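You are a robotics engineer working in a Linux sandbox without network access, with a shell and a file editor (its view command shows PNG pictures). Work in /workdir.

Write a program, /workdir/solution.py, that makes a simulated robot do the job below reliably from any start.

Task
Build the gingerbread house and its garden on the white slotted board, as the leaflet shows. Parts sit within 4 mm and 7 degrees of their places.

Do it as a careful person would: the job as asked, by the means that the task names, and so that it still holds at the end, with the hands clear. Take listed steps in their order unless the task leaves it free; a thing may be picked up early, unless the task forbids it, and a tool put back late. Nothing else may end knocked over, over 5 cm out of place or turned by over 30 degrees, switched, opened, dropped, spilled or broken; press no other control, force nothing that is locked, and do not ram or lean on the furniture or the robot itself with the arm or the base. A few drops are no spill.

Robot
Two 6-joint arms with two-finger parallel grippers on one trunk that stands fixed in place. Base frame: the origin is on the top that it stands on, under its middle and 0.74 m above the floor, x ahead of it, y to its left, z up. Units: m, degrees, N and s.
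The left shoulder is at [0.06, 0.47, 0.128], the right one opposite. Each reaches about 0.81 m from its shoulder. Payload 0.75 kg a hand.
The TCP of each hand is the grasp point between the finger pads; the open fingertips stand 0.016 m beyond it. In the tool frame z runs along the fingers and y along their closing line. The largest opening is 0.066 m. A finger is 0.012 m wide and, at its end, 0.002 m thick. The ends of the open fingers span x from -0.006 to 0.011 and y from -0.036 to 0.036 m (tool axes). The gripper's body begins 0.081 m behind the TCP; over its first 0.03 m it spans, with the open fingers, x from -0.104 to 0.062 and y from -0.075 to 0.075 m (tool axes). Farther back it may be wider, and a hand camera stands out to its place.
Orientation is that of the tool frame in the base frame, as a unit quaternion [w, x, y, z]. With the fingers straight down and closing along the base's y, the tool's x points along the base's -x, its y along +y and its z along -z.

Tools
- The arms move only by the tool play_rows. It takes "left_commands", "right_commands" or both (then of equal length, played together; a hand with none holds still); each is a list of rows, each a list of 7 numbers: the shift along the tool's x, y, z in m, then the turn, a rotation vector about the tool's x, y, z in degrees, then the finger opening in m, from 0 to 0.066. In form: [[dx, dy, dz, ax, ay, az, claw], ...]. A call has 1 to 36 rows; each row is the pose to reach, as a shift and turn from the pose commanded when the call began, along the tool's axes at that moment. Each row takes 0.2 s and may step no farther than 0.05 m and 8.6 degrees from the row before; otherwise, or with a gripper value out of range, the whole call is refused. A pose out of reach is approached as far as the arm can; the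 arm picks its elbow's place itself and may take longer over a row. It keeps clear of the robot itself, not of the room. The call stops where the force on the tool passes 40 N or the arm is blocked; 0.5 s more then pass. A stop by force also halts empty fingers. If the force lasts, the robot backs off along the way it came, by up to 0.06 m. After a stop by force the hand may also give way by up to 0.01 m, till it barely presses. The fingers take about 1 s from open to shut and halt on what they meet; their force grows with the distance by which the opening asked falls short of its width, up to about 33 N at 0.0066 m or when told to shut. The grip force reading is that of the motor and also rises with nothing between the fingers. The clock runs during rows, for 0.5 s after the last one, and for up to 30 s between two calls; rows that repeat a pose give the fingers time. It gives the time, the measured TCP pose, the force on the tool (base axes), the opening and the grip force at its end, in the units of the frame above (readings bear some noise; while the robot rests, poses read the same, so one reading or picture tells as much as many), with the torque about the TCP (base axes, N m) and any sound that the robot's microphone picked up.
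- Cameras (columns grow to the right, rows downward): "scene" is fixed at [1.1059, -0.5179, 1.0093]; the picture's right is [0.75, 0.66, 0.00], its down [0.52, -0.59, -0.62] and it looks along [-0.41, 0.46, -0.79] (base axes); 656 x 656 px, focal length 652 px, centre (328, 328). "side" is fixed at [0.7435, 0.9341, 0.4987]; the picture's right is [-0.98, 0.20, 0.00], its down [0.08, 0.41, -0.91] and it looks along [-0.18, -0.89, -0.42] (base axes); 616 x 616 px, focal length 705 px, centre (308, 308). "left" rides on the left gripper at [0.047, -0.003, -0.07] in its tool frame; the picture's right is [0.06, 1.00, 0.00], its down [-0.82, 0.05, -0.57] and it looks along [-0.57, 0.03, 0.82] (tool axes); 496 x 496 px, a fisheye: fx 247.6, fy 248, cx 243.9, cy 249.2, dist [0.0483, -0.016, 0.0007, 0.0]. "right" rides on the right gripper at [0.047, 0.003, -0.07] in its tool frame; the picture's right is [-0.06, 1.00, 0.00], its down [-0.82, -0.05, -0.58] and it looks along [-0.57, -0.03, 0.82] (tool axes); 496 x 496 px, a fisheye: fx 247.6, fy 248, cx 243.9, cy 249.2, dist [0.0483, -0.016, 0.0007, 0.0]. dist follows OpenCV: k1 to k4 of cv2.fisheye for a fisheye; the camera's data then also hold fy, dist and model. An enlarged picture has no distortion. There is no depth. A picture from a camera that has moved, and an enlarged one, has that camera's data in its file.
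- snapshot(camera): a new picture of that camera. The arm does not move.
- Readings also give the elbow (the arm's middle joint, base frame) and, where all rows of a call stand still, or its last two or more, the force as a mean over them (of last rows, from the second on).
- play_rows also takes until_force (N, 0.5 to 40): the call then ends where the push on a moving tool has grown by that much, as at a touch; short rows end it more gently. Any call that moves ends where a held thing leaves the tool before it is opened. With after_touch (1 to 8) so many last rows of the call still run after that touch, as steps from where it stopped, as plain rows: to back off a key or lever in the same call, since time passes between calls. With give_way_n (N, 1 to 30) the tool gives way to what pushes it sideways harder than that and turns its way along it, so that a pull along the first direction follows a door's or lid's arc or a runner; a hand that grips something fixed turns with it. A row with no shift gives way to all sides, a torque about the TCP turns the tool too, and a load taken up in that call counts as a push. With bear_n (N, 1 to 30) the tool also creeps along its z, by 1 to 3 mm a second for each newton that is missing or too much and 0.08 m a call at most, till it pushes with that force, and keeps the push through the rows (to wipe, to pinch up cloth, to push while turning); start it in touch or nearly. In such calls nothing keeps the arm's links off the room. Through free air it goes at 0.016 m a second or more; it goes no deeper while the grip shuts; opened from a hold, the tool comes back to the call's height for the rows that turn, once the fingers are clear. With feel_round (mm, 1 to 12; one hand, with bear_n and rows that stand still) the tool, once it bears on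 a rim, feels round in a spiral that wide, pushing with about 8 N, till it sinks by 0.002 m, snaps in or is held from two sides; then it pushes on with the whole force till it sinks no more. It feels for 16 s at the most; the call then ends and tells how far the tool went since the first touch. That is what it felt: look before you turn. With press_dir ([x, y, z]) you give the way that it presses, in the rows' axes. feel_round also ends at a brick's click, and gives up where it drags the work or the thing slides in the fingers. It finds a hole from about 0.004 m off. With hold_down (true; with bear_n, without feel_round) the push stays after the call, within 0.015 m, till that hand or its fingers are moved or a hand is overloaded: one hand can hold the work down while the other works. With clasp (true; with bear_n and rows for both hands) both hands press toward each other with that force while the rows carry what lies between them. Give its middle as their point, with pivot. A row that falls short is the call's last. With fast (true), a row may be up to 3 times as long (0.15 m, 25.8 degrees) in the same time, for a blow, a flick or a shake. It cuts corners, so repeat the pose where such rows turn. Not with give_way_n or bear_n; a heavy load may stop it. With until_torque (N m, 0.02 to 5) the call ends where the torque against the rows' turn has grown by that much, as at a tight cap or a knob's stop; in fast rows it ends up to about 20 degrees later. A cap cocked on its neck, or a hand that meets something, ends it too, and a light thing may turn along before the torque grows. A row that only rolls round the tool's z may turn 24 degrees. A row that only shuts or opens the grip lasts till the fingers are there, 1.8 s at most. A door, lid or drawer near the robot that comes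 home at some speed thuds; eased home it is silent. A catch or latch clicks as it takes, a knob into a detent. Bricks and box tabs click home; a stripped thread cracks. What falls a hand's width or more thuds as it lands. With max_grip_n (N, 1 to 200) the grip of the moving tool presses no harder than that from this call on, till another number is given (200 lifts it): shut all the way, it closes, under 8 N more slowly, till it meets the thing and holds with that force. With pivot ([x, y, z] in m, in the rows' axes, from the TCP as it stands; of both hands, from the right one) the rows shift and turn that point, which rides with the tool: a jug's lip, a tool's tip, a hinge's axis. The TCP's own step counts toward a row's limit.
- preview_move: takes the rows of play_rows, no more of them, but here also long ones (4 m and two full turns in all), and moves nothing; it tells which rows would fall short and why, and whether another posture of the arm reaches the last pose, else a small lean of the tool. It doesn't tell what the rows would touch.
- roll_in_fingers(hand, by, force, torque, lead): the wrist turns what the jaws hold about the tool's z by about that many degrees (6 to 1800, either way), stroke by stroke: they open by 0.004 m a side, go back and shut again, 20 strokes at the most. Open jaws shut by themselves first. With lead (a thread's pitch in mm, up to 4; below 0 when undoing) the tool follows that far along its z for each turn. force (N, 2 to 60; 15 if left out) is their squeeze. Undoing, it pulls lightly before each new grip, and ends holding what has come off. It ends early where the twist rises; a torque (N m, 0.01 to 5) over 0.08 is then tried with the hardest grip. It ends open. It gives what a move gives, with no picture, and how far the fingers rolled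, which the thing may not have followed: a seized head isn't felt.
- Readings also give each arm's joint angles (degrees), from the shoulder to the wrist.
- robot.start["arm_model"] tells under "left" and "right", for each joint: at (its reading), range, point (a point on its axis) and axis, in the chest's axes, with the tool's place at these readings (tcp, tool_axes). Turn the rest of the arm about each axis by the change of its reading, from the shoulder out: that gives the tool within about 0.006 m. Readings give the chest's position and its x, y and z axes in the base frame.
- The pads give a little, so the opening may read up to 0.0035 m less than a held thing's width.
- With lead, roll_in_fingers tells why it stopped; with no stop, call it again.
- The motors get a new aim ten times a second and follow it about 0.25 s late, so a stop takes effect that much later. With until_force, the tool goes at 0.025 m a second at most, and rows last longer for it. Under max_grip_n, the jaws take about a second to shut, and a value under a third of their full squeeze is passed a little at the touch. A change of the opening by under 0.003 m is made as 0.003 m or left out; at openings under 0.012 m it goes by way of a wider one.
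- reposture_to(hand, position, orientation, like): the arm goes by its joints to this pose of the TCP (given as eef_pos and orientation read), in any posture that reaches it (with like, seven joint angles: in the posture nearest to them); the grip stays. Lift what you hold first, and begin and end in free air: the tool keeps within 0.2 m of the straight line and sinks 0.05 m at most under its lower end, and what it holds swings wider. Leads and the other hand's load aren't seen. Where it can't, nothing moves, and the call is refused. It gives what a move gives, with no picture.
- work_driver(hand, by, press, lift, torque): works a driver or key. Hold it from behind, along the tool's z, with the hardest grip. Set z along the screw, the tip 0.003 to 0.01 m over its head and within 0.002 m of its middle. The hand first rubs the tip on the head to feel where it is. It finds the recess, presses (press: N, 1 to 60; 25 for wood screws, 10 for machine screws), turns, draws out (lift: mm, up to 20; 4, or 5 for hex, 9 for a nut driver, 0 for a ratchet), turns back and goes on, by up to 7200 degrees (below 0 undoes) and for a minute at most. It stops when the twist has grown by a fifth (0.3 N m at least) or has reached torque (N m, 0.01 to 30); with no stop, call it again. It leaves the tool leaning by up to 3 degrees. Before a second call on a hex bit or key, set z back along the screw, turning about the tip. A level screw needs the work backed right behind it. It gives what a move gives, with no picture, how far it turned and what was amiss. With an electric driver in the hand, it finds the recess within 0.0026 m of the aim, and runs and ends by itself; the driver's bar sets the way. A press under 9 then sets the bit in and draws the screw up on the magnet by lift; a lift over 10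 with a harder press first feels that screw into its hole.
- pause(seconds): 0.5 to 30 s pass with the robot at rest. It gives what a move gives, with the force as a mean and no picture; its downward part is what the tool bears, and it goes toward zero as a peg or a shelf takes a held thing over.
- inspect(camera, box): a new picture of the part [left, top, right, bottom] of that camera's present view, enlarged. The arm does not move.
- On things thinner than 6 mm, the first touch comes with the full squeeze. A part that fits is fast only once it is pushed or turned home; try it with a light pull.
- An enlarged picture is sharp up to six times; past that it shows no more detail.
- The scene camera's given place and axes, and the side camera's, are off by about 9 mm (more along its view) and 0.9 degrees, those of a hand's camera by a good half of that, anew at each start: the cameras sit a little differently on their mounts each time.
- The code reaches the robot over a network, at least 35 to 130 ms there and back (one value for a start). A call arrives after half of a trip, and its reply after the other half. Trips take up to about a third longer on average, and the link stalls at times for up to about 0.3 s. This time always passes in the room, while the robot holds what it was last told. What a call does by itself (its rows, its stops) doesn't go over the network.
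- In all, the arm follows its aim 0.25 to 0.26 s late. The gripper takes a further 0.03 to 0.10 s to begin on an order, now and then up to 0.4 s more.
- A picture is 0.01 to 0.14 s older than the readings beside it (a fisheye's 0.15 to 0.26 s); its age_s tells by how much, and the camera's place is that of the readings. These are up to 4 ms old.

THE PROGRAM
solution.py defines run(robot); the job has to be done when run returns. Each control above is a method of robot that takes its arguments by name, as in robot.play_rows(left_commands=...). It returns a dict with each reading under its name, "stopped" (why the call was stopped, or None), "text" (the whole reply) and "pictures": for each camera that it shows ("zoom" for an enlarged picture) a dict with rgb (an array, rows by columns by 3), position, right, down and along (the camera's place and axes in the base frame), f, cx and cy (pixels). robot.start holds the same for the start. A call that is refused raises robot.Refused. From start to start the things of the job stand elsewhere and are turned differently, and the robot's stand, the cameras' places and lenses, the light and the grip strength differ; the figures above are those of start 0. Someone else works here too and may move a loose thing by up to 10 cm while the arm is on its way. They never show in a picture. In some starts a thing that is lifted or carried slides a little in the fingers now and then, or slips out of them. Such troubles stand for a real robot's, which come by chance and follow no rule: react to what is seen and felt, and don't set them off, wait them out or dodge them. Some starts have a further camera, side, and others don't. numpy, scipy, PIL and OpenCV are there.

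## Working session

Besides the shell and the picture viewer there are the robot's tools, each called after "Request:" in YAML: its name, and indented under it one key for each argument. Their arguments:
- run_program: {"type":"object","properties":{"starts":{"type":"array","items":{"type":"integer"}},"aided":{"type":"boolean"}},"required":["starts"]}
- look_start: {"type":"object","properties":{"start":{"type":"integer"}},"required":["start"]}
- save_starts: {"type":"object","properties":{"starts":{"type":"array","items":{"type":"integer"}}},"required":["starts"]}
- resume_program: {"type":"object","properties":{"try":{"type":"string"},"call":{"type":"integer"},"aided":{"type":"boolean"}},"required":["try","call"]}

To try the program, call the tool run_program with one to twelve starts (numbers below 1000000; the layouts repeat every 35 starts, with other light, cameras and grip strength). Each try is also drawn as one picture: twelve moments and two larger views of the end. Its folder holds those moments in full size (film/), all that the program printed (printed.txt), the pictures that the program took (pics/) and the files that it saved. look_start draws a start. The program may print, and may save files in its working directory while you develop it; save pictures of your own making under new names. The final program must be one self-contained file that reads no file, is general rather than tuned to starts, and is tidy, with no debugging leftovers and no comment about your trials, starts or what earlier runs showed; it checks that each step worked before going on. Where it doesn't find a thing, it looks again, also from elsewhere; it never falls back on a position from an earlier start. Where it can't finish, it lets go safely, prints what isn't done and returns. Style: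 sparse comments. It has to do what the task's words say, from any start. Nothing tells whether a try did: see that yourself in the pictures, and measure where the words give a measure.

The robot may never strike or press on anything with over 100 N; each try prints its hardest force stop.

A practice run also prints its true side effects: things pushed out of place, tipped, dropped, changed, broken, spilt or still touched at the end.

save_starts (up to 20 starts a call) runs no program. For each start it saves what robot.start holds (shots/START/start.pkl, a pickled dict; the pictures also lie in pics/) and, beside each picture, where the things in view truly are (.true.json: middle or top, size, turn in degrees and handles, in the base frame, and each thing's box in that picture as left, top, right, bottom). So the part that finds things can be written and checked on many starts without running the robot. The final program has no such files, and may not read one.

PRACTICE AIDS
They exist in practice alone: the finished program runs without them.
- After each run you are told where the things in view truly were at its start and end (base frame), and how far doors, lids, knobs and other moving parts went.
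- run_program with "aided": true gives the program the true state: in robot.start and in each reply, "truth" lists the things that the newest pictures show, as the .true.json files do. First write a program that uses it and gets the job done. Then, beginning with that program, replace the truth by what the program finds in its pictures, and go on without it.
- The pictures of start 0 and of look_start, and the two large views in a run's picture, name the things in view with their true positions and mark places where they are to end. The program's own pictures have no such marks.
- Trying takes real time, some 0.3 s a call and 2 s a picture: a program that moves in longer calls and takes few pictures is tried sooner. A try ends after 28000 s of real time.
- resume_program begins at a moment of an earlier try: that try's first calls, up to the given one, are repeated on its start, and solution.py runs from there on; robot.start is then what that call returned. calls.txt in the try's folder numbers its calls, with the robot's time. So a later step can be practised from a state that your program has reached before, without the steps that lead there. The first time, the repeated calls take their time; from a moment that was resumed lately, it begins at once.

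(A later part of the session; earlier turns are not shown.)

```bash
cd /workdir && cat src/h_push.py src/i_job.py
```

```text
# ---------------------------------------------------------------- sliding the board and the racks

def slid(base, contacts, strokes, steps=10):
    """The poses that a base goes through while each of these points on it is pushed along its stroke."""
    reach = .55 * np.sqrt(4 * np.prod(base.shape.high[:2]))
    centre, yaw, poses = np.tile(base.T[:2, 3], (len(contacts), 1)), np.full(len(contacts), yaw_of(base.T)), []
    for k in range(steps):
        r, d = contacts + strokes * (k + .5) / steps - centre - strokes / steps / 2, strokes / steps
        v = (reach ** 2 * d + r * np.sum(r * d, 1)[:, None]) / (reach ** 2 + np.sum(r * r, 1))[:, None]
        centre, yaw = centre + v, yaw + (r[:, 0] * v[:, 1] - r[:, 1] * v[:, 0]) / reach ** 2
        poses.append(turn(2, yaw))
        poses[-1][:, :2, 3] = centre
    return np.stack(poses, 1)


def miss(poses, goal):
    turned = wrap(np.arctan2(poses[..., 1, 0], poses[..., 0, 0]) - yaw_of(goal))
    return np.hypot(norm(poses[..., :2, 3] - goal[:2, 3], axis=-1), 150 * turned)


@functools.lru_cache(None)
def nudges(top):
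    """Poses of the shut hand that touch a side face of this height, which stands at x = 0 facing -x, and their costs.

    A finger whose shank bears on the upper edge is firm: it can push aslant, where a fingertip would slip.
    """
    tips = np.vstack([finger.edges[:, :3] for finger in FINGERS])
    rows = []
    for forward, aside, roll in itertools.product((-25, -12, 0, 14, 30, 45), (-45, -32, -17, 0, 17, 32, 45), (0, 90, 180, 270)):
        T = turn(0, rad(aside)) @ turn(1, rad(-forward)) @ turn(2, rad(roll)) @ DOWN
        T = shift(z=top / 2 - 1 - apply(T, tips)[:, 2].min()) @ T
        low = apply(T, tips)
        if forward > -20 or roll == 180:
            rows.append((shift(-low[low[:, 2] < top, 0].max(), -apply(T, PAD)[1]) @ T,
                         (min(forward - 5, 35) / 22) ** 2 + (aside / 30) ** 2, forward < (20 if roll % 180 else 5)))
    return [np.array(column) for column in zip(*rows)]


class Pusher(Hands):
    """Slides the bases over the table with a fingertip."""

    def strokes(self, base, goal, widest):
        """Straight pushes that bring the base near the goal, best first: cost, contact frame on the base, stroke."""
        half, rows = base.shape.high, []
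        far = norm(goal[:2, 3] - base.T[:2, 3])
        for k, along, slant, length in itertools.product(range(4), np.linspace(-.7, .7, 15), range(-widest, widest + 1, 3), (.85, 1, 1.15)):
            frame = turn(2, k * np.pi / 2) @ shift(-half[k % 2], along * half[1 - k % 2])
            stroke = (base.T @ frame @ turn(2, rad(slant)))[:2, 0] * max(far, 15) * length
            if stroke @ (goal[:2, 3] - base.T[:2, 3]) > 0:
                rows.append((abs(slant) / 10, frame, stroke))
        costs, frames, strokes = map(np.array, zip(*rows))
        poses = slid(base, (base.T @ frames)[:, :2, 3], strokes)
        costs = costs + miss(poses[:, -1], goal)
        fixed, chosen = self.named('leaflet', *[k for k in BASES if k != base.kind]), []

        def gap(T):
            return min(clearance(base.shape, T, fixed, 8, table=False))

        need = min(gap(base.T[None]) - 3, 4)
        for i in np.argsort(costs)[:600]:
            if costs[i] < miss(base.T, goal) - 3 and all(norm(frames[i, :2, 3] - c[1][:2, 3]) > 5 for c in chosen) and gap(poses[i]) > need:
                chosen.append((costs[i], frames[i], strokes[i]))
                if len(chosen) == 9:
                    break
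        return chosen

    def plan_push(self, base, goal):
        tools, costs, firm = nudges(base.shape.high[2])
        riders = self.riders(base)
        bases = [b for b in self.named(*BASES) if b is not base]
        best = (np.inf,)
        options = [(*s, costs + np.where(firm == (widest > 3), 0, np.inf)) for widest in (24, 3) for s in self.strokes(base, goal, widest)]
        for cost, frame, stroke, costs in options:
            for arm in self.arms.values():
                T = base.T @ frame @ shift(-2) @ tools
                ways = [T @ shift(z=-55)] + [shift(*stroke * k) @ T for k in (0, .35, .7, 1)] + [shift(*stroke, 45) @ T]
                q = arm.joints(np.stack(ways, 1))
                total = cost / 5 + costs + self.whim(len(costs)) + strain(q).max(1) + 20 * (np.ptp(q[..., 5], axis=1) > 3)
                order = np.argsort(total)[:40]
                order = order[total[order] < best[0]]
                if not len(order):
                    continue
                near = room(arm, q[order, :2].reshape(-1, 6), [b for b in riders if b is not base], 0, 12, table=False).reshape(-1, 2).min(1)
                rest = room(arm, q[order].reshape(-1, 6), self.others(*riders, *bases), 0, 12, table=False).reshape(-1, 6).min(1)
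                squeeze = room(arm, q[order, :2].reshape(-1, 6), bases, 0, 12, table=False).reshape(-1, 2).min(1)
                free = np.minimum(near, rest)
                total = total[order] + np.where((free < 3) | (squeeze < -2.5), np.inf, ((12 - free) / 5) ** 2 + ((12 - squeeze) / 5) ** 2)
                if total.min() < best[0]:
                    i = total.argmin()
                    best = total[i], arm, frame, tools[order[i]], stroke, max(1 + squeeze[i] / 2, 2)
        return best

    def push(self, base, arm, frame, tool, stroke, standoff):
        for other in self.arms.values():
            if other is not arm:
                self.withdraw(other)

        def start(gap):
            return base.T @ frame @ shift(-gap) @ tool

        self.travel(arm, arm.joints(start(standoff) @ shift(z=-55)), 0)
        for gap in standoff + np.array([0, 4, -2]):
            arm.move(start(gap) @ shift(z=-35))
            if not self.observe([self.glance(arm)]).sound:
                raise Interrupted('the %s is not to be seen' % base.kind)
            T = start(gap)
            arm.move(T @ shift(z=-20), T @ shift(z=-15), pace=7)
            arm.move(T, pace=5, touching=True)
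            log('  at edge', gap, arm.tool.T[:3, 3] - T[:3, 3], arm.reply[arm.name + '_wrist_force'])  #D
            if apply(arm.tool.T, PAD)[2] < apply(T, PAD)[2] + 4:
                break
        else:
            arm.move(T @ shift(z=-35))
            raise Interrupted('the fingertip does not get down beside the %s' % base.kind)
        T, way = start(0), np.r_[unit(stroke), 0]
        try:
            arm.move(T, pace=4, touching=True, force=4 * way)
            arm.move(shift(*stroke) @ T, pace=9, touching=True, force=8 * way)
            log('  pushed', stroke, arm.tool.T[:3, 3] - T[:3, 3], arm.reply[arm.name + '_wrist_force'])  #D
        finally:
            gone = (apply(arm.tool.T, PAD) - apply(T, PAD))[:2]
            base.T = slid(base, (base.T @ frame)[None, :2, 3], gone[None])[0, -1]
            base.doubt(5, 5, 0, 0, 0, 2.5)
            arm.relax()
            T = shift(*-4 * way) @ arm.tool.T
            arm.move(T, shift(z=20) @ T, shift(z=45) @ T @ shift(z=-10))
            for _ in range(2):
                fit = self.observe([self.glance(arm), self.overview()], base)
                if fit.sound and fit.share(*self.riders(base)) > .55:
                    break
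                base.doubt(20, 20, 0, 0, 0, 8)

    def passing(self, base, start, end):
        """The loose parts on the table, each with its clearances from the base on the way between these poses."""
        way = np.array([blend(start, end, k) for k in np.linspace(0, 1, 16)])
        return [(part, clearance(base.shape, way, [part], 30, table=False)) for part in self.things
                if part.parent is None and part.kind not in BASES + ('leaflet',)]

    def stow(self, part):
        """Puts a part on its rack, or else on the table, where it is out of the way and can be taken anew."""
        garden = [kind for kind, _ in STEPS].index(part.kind) in GARDEN
        rack = self.named('garden rack' if garden else 'house rack')[0]
        arm = next((a for a in self.arms.values() if a.held is part), self.arms['left' if garden else 'right'])
        self.withdraw(self.arms['right' if arm.side > 0 else 'left'])
        if part.kind in TAB:
            seats = np.array(self.seats(rack, part.kind))
            if not len(seats):
                raise Interrupted('there is no room for the %s on its rack' % part.kind)
            self.fetch(arm, part, rack, seats)
            return self.fit_in(arm, rack, seats)
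        if not garden:
            seats = np.array([at(x, y, RACK_TOP, a) for x in range(20, 121, 10) for y in range(-120, 121, 10) for a in range(0, 180, 30)])
            free = clearance(part.shape, rack.T @ seats, self.others(part, rack), 25, table=False)
            overhang = (np.abs(apply(seats, part.shape.corners)[..., :2]) - rack.shape.high[:2]).max((1, 2))
            merit = np.where(free > 5, free - .3 * np.maximum(overhang, 0), -np.inf)
            seats = seats[np.argsort(-merit)[:min(120, np.isfinite(merit).sum()):3]]
            if len(seats) and (arm.held or self.plan(arm, part, rack.T @ seats)[0] < 15):
                self.fetch(arm, part, rack, seats)
                return self.lay(arm, rack, seats)
        if arm.held:
            return self.lay(arm, self.table, self.resting_places(arm, part))
        self.set_aside(arm, part, self.detour(arm, part))

    def slide(self, base, goal, within):
        """Clears the way and pushes the base to the goal."""
        for _ in range(7):
            if miss(base.T, goal) < within:
                return
            far = norm(goal[:2, 3] - base.T[:2, 3])
            ahead = [part for part, free in self.passing(base, base.T, goal)
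                     if free.min() < min(14, free[0] - 4) or free.min() < 4 and not part.shape.ball]
            for part in dict.fromkeys([arm.held for arm in self.arms.values() if arm.held] + ahead):
                self.stow(part)
            for count in range(int(far / 220) + 1, int(far / 60) + 2):
                cost, *push = self.plan_push(base, blend(base.T, goal, 1 / count))
                if cost < 12:
                    break
            log('PUSH', base.kind, tw(base.T), 'to', tw(goal), cost, push and (push[0].name, push[1][:2, 3], tw(push[2] @ DOWN)[3:], push[3]))  #D
            if cost == np.inf:
                return
            start = base.T
            self.push(base, *push)
            stirred = [part for part, free in self.passing(base, start, base.T) if free.min() < 4]
            stirred += [part for part in self.named(*LOLLIPOPS) if part.parent is base and part.T[2, 2] < .9]
            for part in stirred:
                self.lose(part)
            self.hunt(stirred)


# ---------------------------------------------------------------- the job

class Job(Pusher):
    """Goes through the leaflet's steps. Neither arm reaches the whole board, so the board is slid to each in turn."""

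    def __init__(self, robot):
        super().__init__(robot)
        self.built, self.home, self.benches = {}, {}, {}

    def persist(self, action, *args):
        """Carries an action out; after a trouble it takes stock and tries again."""
        trouble = None
        for self.setbacks in range(7):
            try:
                if trouble:
                    self.recover(trouble)
                return action(*args)
            except (Interrupted, self.robot.Refused, np.linalg.LinAlgError) as error:
                trouble = error
                troubled(self, action, trouble)  #D
        raise Failed(trouble)

    def recover(self, trouble):
        if isinstance(trouble, Missing):
            self.lose(trouble.args[0])
        for arm in self.arms.values():
            if arm.held:
                arm.grip(0)
                if arm.width < 3:
                    self.lose(arm.held)
                    arm.held = None
            self.disengage(arm)
            self.withdraw(arm)
        self.take_stock()
        for arm in self.arms.values():
            if arm.held and isinstance(trouble, Awkward):
                self.stow(arm.held)

    def take_stock(self, closer=()):
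        """Finds what has moved, and strikes off the steps whose parts turn up away from their places."""
        self.audit(closer)
        self.hunt(self.lost)
        board = self.named('board')[0]
        for i, part in list(self.built.items()):
            far, turned = astray(part, board.T @ STEPS[i][1])
            if part in self.things and (far > 7 or turned > rad(15)):
                log('UNBUILT', part.kind, far, np.degrees(turned))  #D
                del self.built[i]
                continue
            if part in self.lost:
                self.regain(part)
            part.parent, part.rel = board, STEPS[i][1]

    def bench(self, arm, steps):
        """The nearest place for the board at which this arm can do these steps."""
        board, leaflet = self.named('board')[0], self.named('leaflet')
        x0, y0 = board.T[:2, 3]
        best = (np.inf, None)
        for y in arm.side * np.arange(110, 251, 20):
            xs = np.arange(max(425, x0 - .45 * abs(y - y0)), 560, 5)
            for x in xs:
                T = shift(x, y) @ turn(2, yaw_of(board.T))
                way = np.array([blend(board.T, T, k) for k in np.linspace(.3, 1, 8)])
                if clearance(board.shape, way, leaflet, 20, table=False).min() > 12:
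                    break
            things, worst = [Body('board', T)] + leaflet + [Body(k, T @ S) for k, S in STEPS], 0
            for i in steps:
                kind, S = STEPS[i]
                costs = grasps(kind)[2]
                stance = Stance(arm, kind, (T @ S)[None], things[:i + 1 + len(leaflet)], SUNK.get(kind, 14) + 25, costs < 4)
                worst = max(worst, choose(costs, stance)[0])
                if worst == np.inf:
                    break
            best = min(best, (min(worst, 99) - abs(y) / 1000, T), key=lambda b: b[0])
            if worst < 4.2:
                break
        log('bench', arm.name, best[0], tw(best[1]))  #D
        return best[1]

    def berth(self, arm, rack):
        """Where the rack leaves room for the board at this arm's bench."""
        edge = (apply(self.benches[arm], SHAPES['board'].corners)[:, 1] * arm.side).max()
        dy = arm.side * max(edge + 28 + rack.shape.high[1] - arm.side * rack.T[1, 3], 0)
        x = np.clip(465, rack.T[0, 3] - .4 * abs(dy), rack.T[0, 3] + .2 * abs(dy))
        return at(x, rack.T[1, 3] + dy, 0, np.degrees(yaw_of(rack.T)) * .3)

    def open_steps(self, steps=range(len(STEPS))):
        return [i for i in steps if i not in self.built]

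    def sits(self, part, seat):
        far, turned = astray(part, self.named('board')[0].T @ seat)
        return far < 3 and turned < rad(6) if part.kind == 'roof' else far < 6 and turned < rad(12)

    def scrutinise(self, arm, part, seat):
        """Looks from two sides at a part that may be in its seat after all."""
        before, views = part.T, []
        for _ in range(2):
            views += self.peer(arm, part.centre, views, 200)
        part.T, part.cov = self.named('board')[0].T @ seat, spread(1.5, 1.5, 2, 1, 1, 1)
        self.loosen(part)
        fit = self.observe(views + [self.zoom(part.centre, 200)], part)
        if not fit.sound or fit.share(part) < .4:
            part.T = before

    def step(self, arm, steps):
        i = self.open_steps(steps)[0]
        board, (kind, seat) = self.named('board')[0], STEPS[i]
        if miss(board.T, self.benches[arm]) > 35:
            self.slide(board, self.benches[arm], 20)
        self.withdraw(self.arms['left' if arm.side < 0 else 'right'])
        if arm.held and arm.held.kind != kind:
            self.stow(arm.held)
        parts = [p for p in self.named(kind) if p not in self.built.values()]
        if not parts:
            raise Interrupted('no %s is to be found' % kind)
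        goals = (board.T @ seat)[None]
        part = arm.held or min(parts, key=lambda p: (p.parent is not board, parts[1:] and self.plan(arm, p, goals)[0]))
        if not arm.held and astray(part, goals[0])[0] < 12:
            self.scrutinise(arm, part, seat)
        if arm.held or not self.sits(part, seat):
            self.fetch(arm, part, board, seat[None])
            self.fit_in(arm, board, seat[None])
            if not self.sits(part, seat):
                raise Interrupted('the %s is not in its place' % kind)
        part.parent, part.rel, self.built[i] = board, seat, part
        checkpoint(self, 'step%d' % i)  #D

    def inspect(self, arm):
        """Looks at the work from two sides and from the fixed camera."""
        board, views = self.named('board')[0], []
        for _ in range(2):
            views += self.peer(arm, apply(board.T, (0, -25, 40)), views)
        self.withdraw(arm)
        self.take_stock(views)

    def build(self, arm, steps):
        self.persist(self.slide, self.named('board')[0], self.benches[arm], 15)
        if steps is GARDEN:
            self.lanes = []
        checkpoint(self, 'bench_' + arm.name)  #D
        for _ in range(2 * len(steps)):
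            self.persist(self.step, arm, steps)
            if not self.open_steps(steps):
                self.persist(self.inspect, arm)
            if not self.open_steps(steps):
                return
        raise Failed('parts do not stay in their places')

    def make_room(self):
        """Chooses a bench for each arm, and slides the racks aside."""
        right, left = self.arms['right'], self.arms['left']
        board, house, garden = [self.named(k)[0] for k in BASES]
        self.benches = {right: self.bench(right, BUILDING), left: self.bench(left, GARDEN)}
        berths = {garden: self.berth(left, garden), house: self.berth(right, house)}
        ways = [(rack, rack.T, T) for rack, T in berths.items()]
        ways += [(board, T, self.benches[right]) for T in (board.T, self.benches[left])]
        self.lanes = [Body(base.kind, blend(start, end, k)) for base, start, end in ways for k in (0, .25, .5, .75, 1)]
        for rack, T in berths.items():
            self.persist(self.slide, rack, T, 22)

    def put_back(self):
        for base in [self.named(k)[0] for k in BASES]:
            self.persist(self.slide, base, self.home[base], 25)
        for arm in self.arms.values():
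            self.persist(self.withdraw, arm)

    def work(self):
        if not self.things:  #D
            self.survey()  #I
            self.home = {b: b.T for b in self.named(*BASES)}  #I
            checkpoint(self, 'survey')  #D
        for _ in range(3):
            if _ or not self.benches:  #D
                self.make_room()  #I
            for arm, steps in zip(self.arms.values(), (BUILDING, GARDEN)):
                if self.open_steps(steps):
                    self.build(arm, steps)
            checkpoint(self, 'built')  #D
            self.put_back()
            self.persist(self.inspect, self.arms['left'])
            log('DONE', self.open_steps(), [round(float(miss(b.T, self.home[b]))) for b in self.home])  #D
            if not self.open_steps():
                return

    def wind_up(self):
        """Puts down what is held, and leaves the table as orderly as it can."""
        for arm in self.arms.values():
            with contextlib.suppress(Failed):
                if arm.held:
                    self.persist(lambda: arm.held and self.stow(arm.held))
                self.persist(self.withdraw, arm)
        with contextlib.suppress(Failed):
            if self.home:
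                self.put_back()

    def report(self):
        undone = [STEPS[i][0] for i in self.open_steps()]
        undone += ['putting the %s back' % b.kind for b, T in self.home.items() if apart(b.T, T)[0] > 45 or apart(b.T, T)[1] > rad(27)]
        print('Not done: ' + ', '.join(undone) if undone else 'The house and its garden are built.')


def run(robot):
    job = Job(robot)
    try:
        job.work()
    except (Failed, Interrupted) as reason:
        print('Stopped because %s.' % reason)
        job.wind_up()
    job.report()
```

```bash
cd /workdir && cat src/a_geom.py
```

```text
"""Builds the gingerbread house and its garden. Lengths are in mm, angles in radians."""
import contextlib
import functools
import itertools

import cv2
import numpy as np
from scipy.spatial import ConvexHull
from scipy.spatial.transform import Rotation

cv2.setNumThreads(1)
norm = np.linalg.norm
rad = np.radians
DEG = np.pi / 180
UP = np.array([0., 0, 1])


# ---------------------------------------------------------------- poses

def turn(axis, angle):
    i, j = ((1, 2), (2, 0), (0, 1))[axis]
    T = np.zeros(np.shape(angle) + (4, 4))
    T[..., axis, axis] = T[..., 3, 3] = 1
    T[..., i, i] = T[..., j, j] = np.cos(angle)
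    T[..., j, i] = np.sin(angle)
    T[..., i, j] = -T[..., j, i]
    return T


def shift(x=0., y=0., z=0.):
    T = np.eye(4)
    T[:3, 3] = x, y, z
    return T


def at(x, y, z=0., yaw=0.):
    return shift(x, y, z) @ turn(2, rad(yaw))


def inv(T):
    I = np.zeros_like(T)
    I[..., :3, :3] = np.swapaxes(T[..., :3, :3], -1, -2)
    I[..., :3, 3:] = -I[..., :3, :3] @ T[..., :3, 3:]
    I[..., 3, 3] = 1
    return I


def apply(T, points):
    return np.asarray(points) @ np.swapaxes(T[..., :3, :3], -1, -2) + (T[:3, 3] if T.ndim == 2 else T[..., None, :3, 3])


def from_twist(v):
    T = shift(*v[:3])
    T[:3, :3] = Rotation.from_rotvec(v[3:]).as_matrix()
    return T


def to_twist(T):
    return np.r_[T[:3, 3], Rotation.from_matrix(T[:3, :3]).as_rotvec()]


def about(point, T):
    return shift(*point) @ T @ shift(*-np.asarray(point, float))


def blend(A, B, k):
    return A @ from_twist(k * to_twist(inv(A) @ B))


def apart(A, B):
    v = to_twist(inv(A) @ B)
    return norm(v[:3]), norm(v[3:])


def unit(v):
    return v / np.maximum(norm(v, axis=-1, keepdims=True), 1e-12)


def wrap(a):
    return (a + np.pi) % (2 * np.pi) - np.pi


def spread(*sigma):
    """The covariance of a pose from its six deviations in mm and degrees."""
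    return np.diag(np.square(np.multiply(sigma, [1, 1, 1, DEG, DEG, DEG])))


def adjoint(T):
    R = T[:3, :3]
    return np.block([[R, np.cross(T[:3, 3], R.T).T], [np.zeros((3, 3)), R]])


def yaw_of(T):
    return np.arctan2(T[1, 0], T[0, 0])


# ---------------------------------------------------------------- shapes

TEAL, WHITE, GINGER, GREEN, RED, PINK, BLUE, DARK, WOOD, CREAM, ANY = COLOURS = range(11)


class Shape:
    """A union of convex pieces, each given as (corner points, colour), with samples along its edges.

    Rims are the outlines of slots or icing on its faces: (polygon, the plane's frame, the colour round it).
    """

    def __init__(self, pieces, rims=(), ball=None, step=1.5, bevel=1., grain=4.):
        self.ball, self.bevel = ball, bevel
        self.pieces = [(np.array(p, float), ball[2] if c is None else c) for p, c in pieces]
        planes, edges = [], []
        for points, colour in pieces:
            faces, lines = self.facets(np.array(points, float))
            planes.append(faces)
            edges += [(*line, colour, False) for line in lines if colour is not None]
        for outline, T, colour in rims:
            outline = apply(T, np.c_[outline, np.zeros(len(outline))])
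            for a, b in zip(outline, np.roll(outline, -1, 0)):
                edges.append((a, b, T[:3, 2], unit(np.cross(T[:3, 2], b - a)), colour, True))
        self.faces = [faces.astype(np.float32) for faces in planes]
        self.planes = np.vstack(self.faces)
        self.first = np.cumsum([0] + [len(p) for p in planes[:-1]])
        self.corners = np.vstack([p for p, _ in pieces]).astype(float)
        self.low, self.high = self.corners.min(0), self.corners.max(0)
        self.centre = (self.low + self.high) / 2
        self.radius = norm(self.corners - self.centre, axis=1).max()
        rows = []
        for a, b, n1, n2, colour, rim in edges:
            n = max(1, round(norm(b - a) / step))
            line = np.r_[unit(b - a), n1, n2, colour, rim, norm(b - a) / n]
            rows.append(np.c_[a + np.outer((np.arange(n) + .5) / n, b - a), np.tile(line, (n, 1))])
        rows = np.vstack(rows)
        p, n1, n2 = rows[:, :3], rows[:, 6:9], rows[:, 9:12]
        buried = np.min([self.distance(p + .3 * unit(d)) for d in (n1 + n2, n1 - n2, n2 - n1)], 0) < 0
        self.edges = rows[~buried | (rows[:, 13] > 0)]
        cloud = np.vstack([self.corners, self.edges[self.edges[:, 13] == 0, :3]])
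        self.cloud = cloud[np.unique(np.floor(cloud / grain + .31), axis=0, return_index=True)[1]]

    @staticmethod
    def facets(points):
        hull = ConvexHull(points)
        eq = hull.equations
        lines = []
        for i, neighbours in enumerate(hull.neighbors):
            for k, j in enumerate(neighbours):
                if i < j and eq[i, :3] @ eq[j, :3] < .9995:
                    a, b = points[np.delete(hull.simplices[i], k)]
                    lines.append((a, b, eq[i, :3], eq[j, :3]))
        return eq[np.unique(eq.round(3) + 0., axis=0, return_index=True)[1]], lines

    @functools.lru_cache(None)
    def skin(self, count):
        """Samples of the surface: point, normal, colour and area."""
        rows = []
        for points, colour in self.pieces:
            hull = ConvexHull(points)
            for t, eq in zip(points[hull.simplices], hull.equations):
                rows.append(np.r_[t.ravel(), eq[:3], colour, norm(np.cross(t[1] - t[0], t[2] - t[0])) / 2])
        rows, i = np.array(rows), np.arange(count) + .5
        area = np.cumsum(rows[:, 13])
        rows = rows[np.searchsorted(area, i / count * area[-1])]
        a, b = i * .754878 % 1, i * .56984 % 1
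        weights = np.c_[np.minimum(a, b), np.abs(a - b), 1 - np.maximum(a, b)]
        p = np.einsum('nk,nki->ni', weights, rows[:, :9].reshape(-1, 3, 3))
        return np.c_[p, rows[:, 9:13], np.full(count, area[-1] / count)][self.distance(p + .3 * rows[:, 9:12]) > 0]

    def heights(self, points):
        return points.astype(np.float32) @ self.planes[:, :3].T + self.planes[:, 3]

    def distance(self, points):
        p = np.ones((4, points.size // 3), np.float32)
        p[:3] = points.reshape(-1, 3).T
        return functools.reduce(np.minimum, [(faces @ p).max(0) for faces in self.faces]).reshape(points.shape[:-1])

    def entry(self, points, eye, margin=0.):
        """For each piece, how far along the way from each point to the eye it is left (-1 if missed)."""
        b = self.heights(points) - margin
        slope = self.heights(eye) - margin - b
        t = -b / np.where(np.abs(slope) < 1e-6, 1e-6, slope)
        enter = np.maximum.reduceat(np.where(slope <= -1e-6, t, 0), self.first, axis=1)
        leave = np.minimum.reduceat(np.where(slope > -1e-6, t, 1), self.first, axis=1)
        return np.where(np.maximum(enter, 0) < np.minimum(leave, 1), leave, -1)


def box(x, y, z):
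    return list(itertools.product(*[(-v, v) if np.isscalar(v) else v for v in (x, y, z)]))


def arc(radius, z, first=-90, last=90):
    return [(radius * np.cos(a), z + radius * np.sin(a)) for a in rad(np.arange(first, last + 1, 15))]


def rod(radius, z0, z1):
    return [(x, y, z) for x, y in arc(radius, 0, 0, 345) for z in (z0, z1)]


def plate(colour, whole, paired=(), icing=()):
    """An 8 mm biscuit from half outlines (x, z) that span its middle or stand on both sides of it."""
    pieces = [[(s * x, y, z) for x, z in half for s in (-1, 1) for y in (-4, 4)] for half in whole]
    pieces += [[(s * x, y, z) for x, z in half for y in (-4, 4)] for half in paired for s in (-1, 1)]
    rims = [(outline, at(0, 0, 0, a) @ turn(0, rad(90)) @ shift(z=4.4), colour) for outline in icing for a in (0, 180)]
    return Shape([(p, colour) for p in pieces], rims)


def lollipop(colour):
    ring = [(np.cos(a), np.sin(a)) for a in rad(np.arange(0, 360, 45))]
    ball = [(BALL * np.cos(e) * x, BALL * np.cos(e) * y, STICK + BALL * np.sin(e))
            for e in rad([-68, -23, 23, 68]) for x, y in ring]
    return Shape([(rod(1.2, 0, 1) + rod(2.5, 2, STICK), WHITE), (ball, None)], ball=(np.array([0, 0, STICK]), BALL, colour))


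def slotted(size, colour, seats, extra=()):
    rims = []
    for kind, T in seats:
        half, top = TAB.get(kind, 0) + .3, T @ shift(z=size[2] - T[2, 3])
        if kind in TAB:
            rims.append(([(-half, -4.3), (half, -4.3), (half, 4.3), (-half, 4.3)], top, colour))
        elif not extra:
            rims.append((arc(2.8, 0, 0, 345)[::2], top, colour))
    return Shape([(box(size[0] / 2, size[1] / 2, (5.5, size[2])), colour), *extra], rims, step=2., bevel=0., grain=8.)


BALL, STICK = 11., 51.5
LOLLIPOPS = {'blue lollipop': BLUE, 'red lollipop': RED, 'green lollipop': GREEN}
TAB = {'wall': 30, 'gable': 45, 'door': 14, 'ridge': 59, 'notched tree': 15, 'pointed tree': 15,
       'snowman': 13, 'man': 13, 'fence': 25}
BOARD_TOP, RACK_TOP, FLOOR = 20., 14., 6.
HOUSE = at(-20, 35, FLOOR, 90)
ROOF = turn(0, rad(40)) @ shift(0, 32, 0)

# The leaflet's steps in order: each part and its place on the board.
STEPS = [
    ('wall', at(-59, 35, FLOOR, 90)), ('wall', at(19, 35, FLOOR, 90)),
    ('gable', at(-20, 80, FLOOR)), ('gable', at(-20, -10, FLOOR)),
    ('door', at(-20, -22.7, FLOOR)),
    ('roof', HOUSE @ shift(0, -55, 66.5) @ ROOF), ('roof', HOUSE @ at(0, 55, 66.5, 180) @ ROOF),
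    ('ridge', HOUSE @ shift(z=86)), ('chimney', HOUSE @ shift(z=115)),
    ('notched tree', at(95, 55, FLOOR)), ('pointed tree', at(95, 55, BOARD_TOP, 90)),
    ('snowman', at(106, -22, FLOOR)), ('man', at(52, -32, FLOOR)),
    ('blue lollipop', at(-115, 50, FLOOR)), ('red lollipop', at(-52, -52, FLOOR)),
    ('green lollipop', at(10, -52, FLOOR)),
    ('fence', at(-123, -45, FLOOR, 90)), ('fence', at(-90, -84, FLOOR)),
    ('fence', at(35, -84, FLOOR)), ('fence', at(98, -84, FLOOR))]
BUILDING, GARDEN = range(9), range(9, 20)
BOARD_SEATS = [(k, T) for k, T in STEPS if T[2, 3] == FLOOR]
RACK_SEATS = {
    'house rack': [(k, at(x, y, 5, 90)) for k, x, y in (
        ('wall', -40, -88), ('wall', -100, 88), ('gable', -40, 55), ('gable', -100, -55),
        ('door', 18, -112), ('ridge', 18, 65))],
    'garden rack': [(k, at(x, y, 5, 90)) for k, x, y in (
        ('notched tree', -80, -55), ('pointed tree', -80, 55), ('fence', 28, -82), ('man', 28, 0),
        ('snowman', 28, 80), ('fence', 82, -82), ('fence', 82, 0), ('fence', 82, 82),
        ('green lollipop', -26, -75), ('blue lollipop', -26, 0), ('red lollipop', -26, 75))]}

SHAPES = {
    'board': slotted((270, 200, BOARD_TOP), WHITE, BOARD_SEATS),
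    'house rack': slotted((270, 280, RACK_TOP), TEAL, RACK_SEATS['house rack']),
    'garden rack': slotted((220, 240, RACK_TOP), TEAL, RACK_SEATS['garden rack'],
                           [(box((-34, -18), (y - 8, y + 8), (10, 22)), TEAL) for y in (-75, 0, 75)]),
    'leaflet': Shape([([(x, y, z) for y in (-209, 209) for x, z in ((0, 0), (-150, 262), (-160, 0))], WHITE)],
                     step=3., bevel=0., grain=12.),
    'wall': plate(GINGER, [[(30, 0), (30, 20)], [(40, 14.3), (40, 72)]]),
    'gable': plate(GINGER, [[(45, 0), (45, 60)], [(45, 50.3), (57.3, 59.7), (55, 66.5), (22.2, 94)]],
                   [[(4.5, 90), (4.5, 100), (7.5, 103), (11.5, 103), (27, 90)],
                    [(57.3, 59.7), (64.5, 68.8), (60.7, 72), (51.5, 63.1)]]),
    'door': plate(DARK, [[(14, 0)] + arc(14, 44, 0)],
                  icing=[[(8.8, 15), (11.2, 15)] + arc(11.2, 44, 0, 180) + [(-11.2, 15), (-8.8, 15)] + arc(8.8, 44, 0, 180)[::-1]]),
    'ridge': plate(GINGER, [[(59, 6.3), (59, 38)], [(38, 0), (40, 2), (40, 10)]],
                   [[(52, 0), (50, 2), (50, 10), (59, 10), (59, 0)],
                    [(12.5, 30), (12.5, 40), (14.5, 42), (59, 42), (59, 30)]]),
    'notched tree': plate(GREEN, [[(15, 0), (15, 30)], [(30.5, 22), (17.3, 48.3)]],
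                          [[(4.5, 44), (25.5, 44), (14, 65.7), (4.5, 65.7)],
                           [(4.5, 60), (18.5, 65.7), (8.5, 83.5), (6.5, 83.5), (4.5, 81.5)]]),
    'pointed tree': plate(GREEN, [[(23.1, 35.3), (14.3, 52.5)], [(18.5, 52.5), (0, 82)]],
                          [[(6.5, 0), (4.5, 2), (4.5, 12), (15, 12), (15, 0)],
                           [(4.5, 8.5), (31, 8.5), (17.1, 35.3), (4.5, 35.3)],
                           [(4.5, 30.7), (25.5, 30.7), (20.7, 40), (4.5, 40)]]),
    'snowman': plate(CREAM, [[(13, 0), (13, 20)], arc(17, 29), arc(11, 53)]),
    'man': plate(GINGER, [[(13, 0), (13, 17), (8, 31)], [(8, 25), (8, 50)], [(8, 37.5), (19, 40), (21, 44), (19.5, 48), (8, 48.5)], arc(9.2, 57)]),
    'fence': plate(GINGER, [[(25, 0), (25, 36.5)]],
                   [[(x - 6.25, 36.5), (x, 43), (x + 6.25, 36.5), (x, 30)] for x in (6.25, 18.75)]),
    'roof': Shape([(box(59, 31.5, (0, 6)), GINGER), (rod(11, 4, 23.4), PINK)]),
    'chimney': Shape([(box(11.75, 11.75, (9, 28.5)), RED), (box(11.75, (4.5, 11.75), (0, 12)), RED),
                      (box(11.75, (-11.75, -4.5), (0, 12)), RED), (box(12.6, 12.6, (28.5, 33)), WHITE)]),
    **{kind: lollipop(colour) for kind, colour in LOLLIPOPS.items()}}


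def section(x0, x1, y0, y1, z):
    return box((x0, x1), (y0, y1), (z,))


# The gripper in its tool frame; the finger is the one on the +y side, shut.
KNUCKLE = section(-16.8, 17.3, 4.5, 20.6, -28)
FINGER_TIP = section(-1.2, 8.5, .1, 1.8, 15.5) + KNUCKLE
FINGER_ROOT = KNUCKLE + section(-21, 29, 6.2, 26, -44) + section(-24, 29, 7.7, 26, -58) + section(-16, 24, 8, 26, -78)
FINGERS = [Shape([(np.array(p) * [1, side, 1], DARK) for p in (FINGER_TIP, FINGER_ROOT)], bevel=0.) for side in (1, -1)]
TIPS = [Shape([(np.array(FINGER_TIP) * [1, side, 1], DARK)], step=.7, bevel=0.) for side in (1, -1)]
for tip in TIPS:
    tip.edges = tip.edges[tip.edges[:, 2] > -24]
PALM = [Shape([(box(*size), DARK)], step=8., grain=8.) for size in (
    ((46, 66), 8, (-88, -66)), ((-14, 26), 75, (-105, -73)), ((-28, 37), 27, (-215, -88)),
    ((-104, -50), 24, (-140, -92)), ((-50, -28), 15, (-135, -110)))]
LINKS = [Shape([(box(*size), DARK)], step=15., grain=15.) for size in (((-80, 25), 40, (0, 330)), (28, 35, (-20, 310)))]
PAD = np.array([3.7, 0, 12])
SIGHT = unit(PAD - [47, 0, -70])


class Body:
    """A thing, a tool or a camera, posed in the frame of its parent."""

    def __init__(self, kind, T, parent=None, shape=None):
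        self.kind, self.parent, self.shape = kind, parent, shape or SHAPES.get(kind)
        self.pivot = np.zeros(3) if self.shape is None else self.shape.centre
        self.T, self.cov, self.margin = T, np.zeros((6, 6)), .5

    @property
    def T(self):
        return self.rel if self.parent is None else self.parent.T @ self.rel

    @T.setter
    def T(self, T):
        self.rel = T if self.parent is None else inv(self.parent.T) @ T

    @property
    def centre(self):
        return apply(self.T, self.shape.centre)

    def attach(self, parent):
        T, self.parent = self.T, parent
        self.T = T

    def doubt(self, *sigma, frame=None):
        A = np.eye(6) if frame is None else adjoint(inv(self.T @ shift(*self.pivot)) @ frame)
        self.cov = self.cov + A @ spread(*sigma) @ A.T

    def frozen(self):
        twin = Body(self.kind, self.T, None, self.shape)
        twin.margin = self.margin
        return twin

    def line(self):
        return [self] + ([] if self.parent is None else self.parent.line())

    def distance(self, points):
        return self.shape.distance(apply(inv(self.T), points))
```

```bash
cd /workdir && cat src/d_arm.py; cat build.py; cat x3.py; cat dev.py
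```

```text
# ---------------------------------------------------------------- arms

UPPER, FORE, HAND, CRANK = 305.85, 300.06, 199.72, rad(11.22)
LOWEST, HIGHEST = rad([-100, -80, 31, -150, 14, -170]), rad([100, 66, 150, 150, 120, 170])
STIFFNESS = np.array([183, 304, 416, 70, 94, 30])
DOWN = np.diag([-1., 1, -1, 1])


class Interrupted(Exception):
    """Something went otherwise than planned; the step has to be looked at and planned again."""


class Missing(Interrupted):
    """A part is not where it was thought to be."""

    def __str__(self):
        return 'the %s is not where it should be' % self.args[0].kind


class Awkward(Interrupted):
    """A part has to be put down and taken anew."""


class Failed(Exception):
    """The job cannot be finished."""


def chain(q, upper=UPPER, fore=FORE):
    """The upper arm, forearm, wrist and tool as seen from the shoulder."""
    q = np.moveaxis(q, -1, 0)
    shoulder = turn(2, q[0]) @ turn(1, q[1] + CRANK)
    elbow = shoulder @ shift(z=upper) @ turn(1, q[2] - CRANK)
    wrist = elbow @ shift(z=fore) @ turn(2, q[3]) @ turn(1, q[4])
    return shoulder, elbow, wrist, wrist @ turn(2, q[5]) @ shift(z=HAND)


def solve(T, upper=UPPER, fore=FORE):
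    x, y, z = np.moveaxis(T[..., :3, 3] - HAND * T[..., :3, 2], -1, 0)
    waist = np.arctan2(y, x)
    bend = np.arccos(np.clip((x * x + y * y + z * z - upper ** 2 - fore ** 2) / (2 * upper * fore), -1, 1))
    pitch = np.arctan2(np.hypot(x, y), z) - np.arctan2(fore * np.sin(bend), upper + fore * np.cos(bend))
    M = inv(turn(2, waist) @ turn(1, pitch + bend)) @ T
    return np.stack([waist, pitch - CRANK, bend + CRANK, np.arctan2(M[..., 1, 2], M[..., 0, 2]),
                     np.arccos(np.clip(M[..., 2, 2], -1, 1)), np.arctan2(M[..., 2, 1], -M[..., 2, 0])], -1)


def strain(q, slack=0.):
    """The cost of a posture: it grows near the joints' limits and is infinite beyond them."""
    room = np.minimum(q - LOWEST, HIGHEST - q)
    cost = np.sum(np.clip(1 - room / rad([20, 20, 30, 70, 25, 15]), 0, 1) ** 2, -1) * 3
    return np.where(room.min(-1) < -slack, np.inf, cost)


def torques(q, force=np.zeros(3)):
    """What the arm's weight asks of each joint (kg m), and what a force at the pads does (N m)."""
    shoulder, elbow, wrist, tool = chain(q)
    axes = np.array([UP, shoulder[:3, 1], elbow[:3, 1], elbow[:3, 2], wrist[:3, 1], wrist[:3, 2]])
    points = np.array([T[:3, 3] for T in (shoulder, shoulder, elbow, wrist, wrist, wrist)])
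    levers = [np.cross(axes, p - points) / 1000 for p in (elbow[:3, 3], wrist[:3, 3], *apply(tool, [(-10, 0, -110), PAD]))]
    weight = sum(-m * lever[:, 2] * (np.arange(6) < n) for m, lever, n in zip((.6, .4, .7), levers, (2, 3, 6)))
    return weight, levers[3] @ force


class Arm:
    """One arm. It learns where its tool truly is, and how far its soft joints trail their commands."""

    def __init__(self, robot, name):
        self.robot, self.name, self.side = robot, name, 1 if name == 'left' else -1
        self.base = shift(60, 470 * self.side, 128)
        # Errors of the joints' zeros, the base's place and tilt, the two long links and the tool's pose.
        self.error = np.zeros(19)
        self.error_cov = np.diag(np.r_[rad([1.5, 1.2, 1.2, 3, 3, 3]), 16, 16, 5, rad([.2, .2]), 2.5, 2.5,
                                       5, 5, 5, rad([.3, .3, .3])] ** 2)
        # For each joint: sag per torque, friction, friction per torque, and what these leave unexplained here.
        self.lag = rad([[0, 1.85, 1.6, 8, 6, 0], [.3, .22, .33, .13, .08, .3], [0, .8, .6, 0, 0, 0], [0] * 6]).T
        self.lag_cov = np.array([np.diag(s ** 2) for s in rad(
            [[0, .2, .3, 2, 2, 0], [.06, .12, .1, .04, .04, .06], [0, .25, .2, 0, 0, 0], [.05] * 6]).T])
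        self.way, self.held, self.q = np.zeros(6), None, None
        self.tool = Body('tool', np.eye(4))
        self.fingers = [Body('finger', np.eye(4), self.tool, shape) for shape in FINGERS]
        self.palm = [Body('palm', np.eye(4), self.tool, shape) for shape in PALM]
        self.links = [Body('link', np.eye(4), None, shape) for shape in LINKS]
        for body in self.palm + self.links + self.fingers:
            body.margin = 1.5 if body in self.fingers else 6.
        self.read(robot.start)
        self.opening = min(self.width, 66.)
        self.camera = Body('camera', camera_pose(robot.start['pictures'][name]), self.tool)
        self.resume(sagging=True)

    def poses(self, q, e=None):
        e = self.error if e is None else e
        base = self.base @ from_twist(np.r_[e[6:11], 0])
        upper, fore, _, tool = chain(q + e[:6], UPPER + e[11], FORE + e[12])
        return base @ upper, base @ fore, base @ tool @ from_twist(e[13:])

    def joints(self, T):
        """The joint readings at which the tool truly is at T."""
        e = self.error
        base = self.base @ from_twist(np.r_[e[6:11], 0])
        return solve(inv(base) @ T @ inv(from_twist(e[13:])), UPPER + e[11], FORE + e[12]) - e[:6]

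    def locate(self, q):
        if self.q is not None:
            moved = min(norm((q - self.q) * [500, 500, 400, 200, 200, 100]) / 200, 1)
            self.error_cov[13:, 13:] += moved * spread(.4, .4, .4, .1, .1, .1)
        self.q = q
        self.links[0].T, self.links[1].T, self.tool.T = self.poses(q)

    def read(self, reply):
        self.reply = reply
        w, *xyz = reply[self.name + '_orientation']
        T = shift(*np.array(reply[self.name + '_eef_pos']) * 1000)
        T[:3, :3] = Rotation.from_quat([*xyz, w]).as_matrix()
        self.locate(solve(inv(self.base) @ T))
        self.width = reply[self.name + '_grip_width'] * 1000
        for finger, side in zip(self.fingers, (1, -1)):
            finger.rel = shift(y=side * self.width / 2)

    def jacobian(self):
        steps = np.sqrt(np.diag(self.error_cov)) * .1
        I = inv(self.poses(self.q)[2])
        return np.array([to_twist(I @ self.poses(self.q, self.error + d)[2]) for d in np.diag(steps)]).T / steps

    def uncertainty(self):
        J = self.jacobian()
        return J @ self.error_cov @ J.T + spread(.2, .2, .2, .06, .06, .06)

    def learn(self, cov):
        """Takes in the tool's pose as a fit has left it."""
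        prior = self.uncertainty()
        gain = self.error_cov @ self.jacobian().T @ np.linalg.inv(prior)
        seen = self.tool.T
        for _ in range(2):
            self.error += gain @ to_twist(inv(self.poses(self.q)[2]) @ seen)
        self.error_cov -= gain @ (prior - cov) @ gain.T
        self.locate(self.q)

    @staticmethod
    def terms(q, way):
        weight = torques(q)[0]
        return np.c_[weight, -way, -way * np.abs(weight), np.ones(6)]

    def resume(self, sagging=False):
        """Guesses the commanded pose from the readings."""
        self.command = self.base @ chain(self.q - sagging * np.sum(self.lag * self.terms(self.q, 0 * self.way), 1))[3]
        self.aim, self.in_step = self.q, False

    def resync(self):
        x, y, z, w = Rotation.from_matrix(self.command[:3, :3]).as_quat()
        try:
            self.read(self.robot.reposture_to(hand=self.name, position=(self.command[:3, 3] / 1000).tolist(),
                                              orientation=[float(v) for v in (w, x, y, z)],
                                              like=list(self.reply[self.name + '_joint angles'])))
            self.in_step = True
        except self.robot.Refused as refusal:
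            log('resync refused', refusal)  #D
            pass

    def send(self, commands, openings, **options):
        rows, last = [], self.command
        for T, opening in zip(commands, openings):
            far, turned = apart(last, T)
            n = int(max(far / 48, turned / rad(8.4))) + 1
            rows += [(blend(last, T, (i + 1) / n), opening) for i in range(n)]
            last = T
        for first in range(0, len(rows), 36):
            part, I = rows[first:first + 36], inv(self.command)
            numbers = [np.r_[to_twist(I @ T) / [1000, 1000, 1000, DEG, DEG, DEG], np.clip(opening / 1000, 0, .066)].tolist()
                       for T, opening in part]
            self.read(self.robot.play_rows(**{self.name + '_commands': numbers}, **options))
            self.command, self.opening = part[-1]
            if self.reply['stopped']:
                log('STOPPED', self.reply['text'])  #D
                self.resume()
                raise Interrupted(self.reply['stopped'])

    def follow(self, path, opening=None, touching=False, force=np.zeros(3)):
        """Plays postures, one a row, leading each joint by its sag, its friction and the force it is to exert."""
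        last, slid, commands = self.aim if touching else self.q, np.zeros(6), []
        for q in path:
            moving = np.abs(q - last) > rad(.04)
            way = np.where(moving, np.sign(q - last), self.way)
            slid = slid * (way == self.way) + moving * np.abs(q - last)
            last, self.way = np.where(moving, q, last), way
            terms = self.terms(q, way)
            commands.append(q - np.sum(self.lag * terms, 1) + torques(q, force)[1] / STIFFNESS)
        self.aim, start = path[-1], self.q
        openings = np.broadcast_to(self.opening if opening is None else opening, len(path))
        self.send(self.base @ chain(np.array(commands))[3], openings)
        if not touching and self.in_step:
            log('LAG', self.name, *np.degrees(np.r_[start, path[-1], commands[-1], self.q, slid]).round(3).astype(str), *self.way, self.held is not None, level=3)  #D
            self.lag_cov[:, 3, 3] += rad(.015) ** 2 + rad(.05) ** 2 * np.minimum(np.abs(self.q - start) / rad(10), 1)
            lever = np.einsum('jab,jb->ja', self.lag_cov, terms)
            noise = rad([.1, .15, .3, .15, .25, .2]) * np.where(slid > rad(.4), 1, 4)
            gain = lever / (np.sum(lever * terms, 1) + noise ** 2)[:, None]
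            self.lag += gain * np.clip(self.q - path[-1], -rad(.8), rad(.8))[:, None]
            self.lag_cov -= gain[:, :, None] * lever[:, None]
        log('  follow', len(path), 'dq', np.degrees(self.q - path[-1]), 'way', self.way.astype(int), 'dp', self.tool.T[:3, 3] - self.poses(path[-1])[2][:3, 3], 'F', self.reply[self.name + '_wrist_force'], level=2)  #D

    def timed(self, postures, pace):
        """Rows along these postures, easing in and out; pace is the longest step in mm."""
        postures = np.array(postures)
        fine = np.vstack([np.linspace(a, b, 12, endpoint=False) for a, b in zip(postures, postures[1:])] + [postures[-1:]])
        T = self.poses(fine)[2]
        steps = inv(T[:-1]) @ T[1:]
        turned = np.arccos(np.clip((np.trace(steps, axis1=1, axis2=2) - 2) / 2, -1, 1))
        along = np.r_[0, np.cumsum(np.maximum(norm(steps[:, :3, 3], axis=1), turned * 270))] / pace
        n = int(along[-1] + 2)
        speed = np.minimum(np.minimum(np.arange(1, n + 1), np.arange(n, 0, -1) - .4) / 2, 1)
        marks = np.r_[np.cumsum(speed) / speed.sum(), 1] * along[-1]
        return np.array([np.interp(marks, along, joint) for joint in fine.T]).T

    def straight(self, start, poses):
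        """Postures along straight lines from a posture through these poses."""
        path = [self.poses(start)[2]]
        for T in poses:
            last, n = path[-1], int(apart(path[-1], T)[0] / 12) + 1
            path += [blend(last, T, (i + 1) / n) for i in range(n)]
        q = self.joints(np.array(path))
        q[:, 5] = np.unwrap(np.r_[self.q[5], q[:, 5]])[1:]
        if np.any((q < LOWEST - rad(5)) | (q > HIGHEST + rad(4.5))):
            raise Interrupted('out of reach')
        return q

    def move(self, *poses, pace=10., touching=False, **options):
        self.follow(self.timed(self.straight(self.aim if touching else self.q, poses), pace), touching=touching, **options)

    def carry(self, *poses, **options):
        """Moves the held thing through these poses."""
        self.move(*[T @ inv(self.held.rel) for T in poses], **options)

    def relax(self):
        """Takes the strain out of the joints where they stand."""
        self.way = np.zeros(6)
        self.aim = self.q
        self.follow([self.q], touching=True)

    def grip(self, opening, **options):
        self.send([self.command], [opening], **options)

    def view(self, shade=()):
        return View(self.robot.snapshot(camera=self.name)['pictures'][self.name], self.camera, shade)

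    def calibrate(self):
        """Finds the camera's true place on the hand from the fingertips, which stand out by moving between two pictures."""
        shots = []
        for opening in (14, 66):
            self.grip(opening)
            shots.append((self.view(), [Body('finger', f.T, self.tool, shape) for f, shape in zip(self.fingers, TIPS)]))
        for (view, _), (other, _) in (shots, shots[::-1]):
            view.maps = {(DARK, 0): np.clip((other.tone - view.tone).mean(2) / 8 - .5, 0, 1)}
        given = self.camera.rel
        for offset in sorted(itertools.product((0, -8, 8), repeat=3), key=norm):
            self.camera.rel, cov, shares = shift(*offset) @ given, spread(4, 4, 4, .4, .4, .4), []
            for view, tips in (shots[1], *shots):
                free = {self.camera: cov, **{tip: spread(0, .4, 0, 0, 0, 0) for tip in tips}}
                fit = Fit([view], tips, free, tips).search().refine()
                cov, found = fit.covariance(self.camera) + spread(1.5, 1.5, 1.5, .1, .1, .1), self.camera.rel
                shares.append(fit.share(*tips))
                fit.undo()
                self.camera.rel = found
            log('calibrate', self.name, np.array(shares), self.camera.rel[:3, 3])  #D
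            if min(shares[1:]) > .85:
                return True
        self.camera.rel = given
        return False
"""build.py [final | tail.py]: writes solution.py"""
import glob,sys,re
src=''.join(open(f).read() for f in sorted(glob.glob('/workdir/src/[a-y]_*.py')))
if sys.argv[1:]==['final']:
    src=''.join(l[4:-5]+'\n' if l.endswith('  #I\n') else l for l in src.splitlines(True) if not l.rstrip().endswith('#D'))
else:
    src+=open('/workdir/src/z_debug.txt').read()
    for f in sys.argv[1:]: src+='\n\n'+open(f).read()
compile(src,'solution.py','exec')
open('/workdir/solution.py','w').write(src)
print(len(src.splitlines()),'lines')
RESUME = None
_LOG.update(limit=10, row=4, budget=6000)


def run(robot):
    try:
        robot = Counter(robot)
        job = restore(robot, RESUME) if RESUME else Job(robot)
        job.work()
        job.report()
    except Exception:
        log(traceback.format_exc()); print(traceback.format_exc()[-200:])
import os
os.environ['OMP_NUM_THREADS']=os.environ['OPENBLAS_NUM_THREADS']='1'
import glob,json,pickle,time,sys
_src=''.join(open(f).read() for f in sorted(glob.glob('/workdir/src/[a-y]_*.py')))+open('/workdir/src/z_debug.txt').read()
open('/workdir/all.py','w').write(_src)
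exec(compile(_src,'/workdir/all.py','exec'))
_LOG['f']=sys.stdout; _LOG['save']=False
from mont import mont
from truth import truth
def load(f):
    p=json.load(open(f[:-4]+'.json')); p['rgb']=cv2.imread(f)[...,::-1].copy(); return p
def start(s): return pickle.load(open(f'/workdir/shots/{s}/start.pkl','rb'))
def true_world(s):
    T=truth(s); b=[t for t in T if 'board' in t['name']][0]
    board=Body('board',at(b['centre'][0]*1e3,b['centre'][1]*1e3,0,b['yaw'])); B=[board]
    for rack,(k1,k2) in (('house rack',('door','ridge')),('garden rack',('notched tree','pointed tree'))):
        P=[np.array([t for t in T if k in t['name']][0]['centre'][:2])*1e3 for k in (k1,k2)]
        Q=[dict(RACK_SEATS[rack])[k][:2,3] for k in (k1,k2)]
        yaw=np.arctan2(*(P[1]-P[0])[::-1])-np.arctan2(*(Q[1]-Q[0])[::-1]); R=turn(2,yaw)
        c=(P[0]+P[1])/2-R[:2,:2]@(Q[0]+Q[1])/2
        r=Body(rack,shift(*c)@R); B.append(r)
        B+=[Body(k,r.T@S,r) for k,S in RACK_SEATS[rack] if k in TAB]
    return B
def rpose(r,h):
    q=r[h+'_orientation']; T=shift(*np.array(r[h+'_eef_pos'])*1e3); T[:3,:3]=Rotation.from_quat([*q[1:],q[0]]).as_matrix(); return T
_s=start(0); camera_pose_rel=inv(rpose(_s,'right'))@camera_pose(_s['pictures']['right'])
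def rec(run,n):
    d=pickle.load(open(glob.glob(f'/workdir/runs/{run}*/rec%03d.pkl'%n)[0],'rb')); V=[]
    for v in d['views']:
        p=dict(rgb=cv2.imdecode(v['jpg'],1)[...,::-1],f=v['f'][0],fy=v['f'][1],cx=v['c'][0]+.5,cy=v['c'][1]+.5,dist=v['dist'],model='fisheye' if v['dist'] is not None else None)
        S=[Body('arm',T,None,(FINGERS+PALM+LINKS)[i]) for T,i,m in v.get('shade',())]
        for b,x in zip(S,v.get('shade',())): b.margin=x[2]
        if 'shade' not in v and v['dist'] is not None: S=[Body('arm',v['T']@inv(camera_pose_rel)@shift(y=s*33),None,f) for s,f in zip((1,-1),FINGERS)]
        V.append(View(p,Body('camera',v['T']),S))
    B=[Body(k,T) for k,T in d['things']]; A=[]
    for T,w,*_ in d['arms'].values():
        A+=[Body('finger',T@shift(y=s*w/2),None,f) for s,f in zip((1,-1),FINGERS)]+[Body('palm',T,None,p) for p in PALM[1:]]
    return V,B,A,d
```

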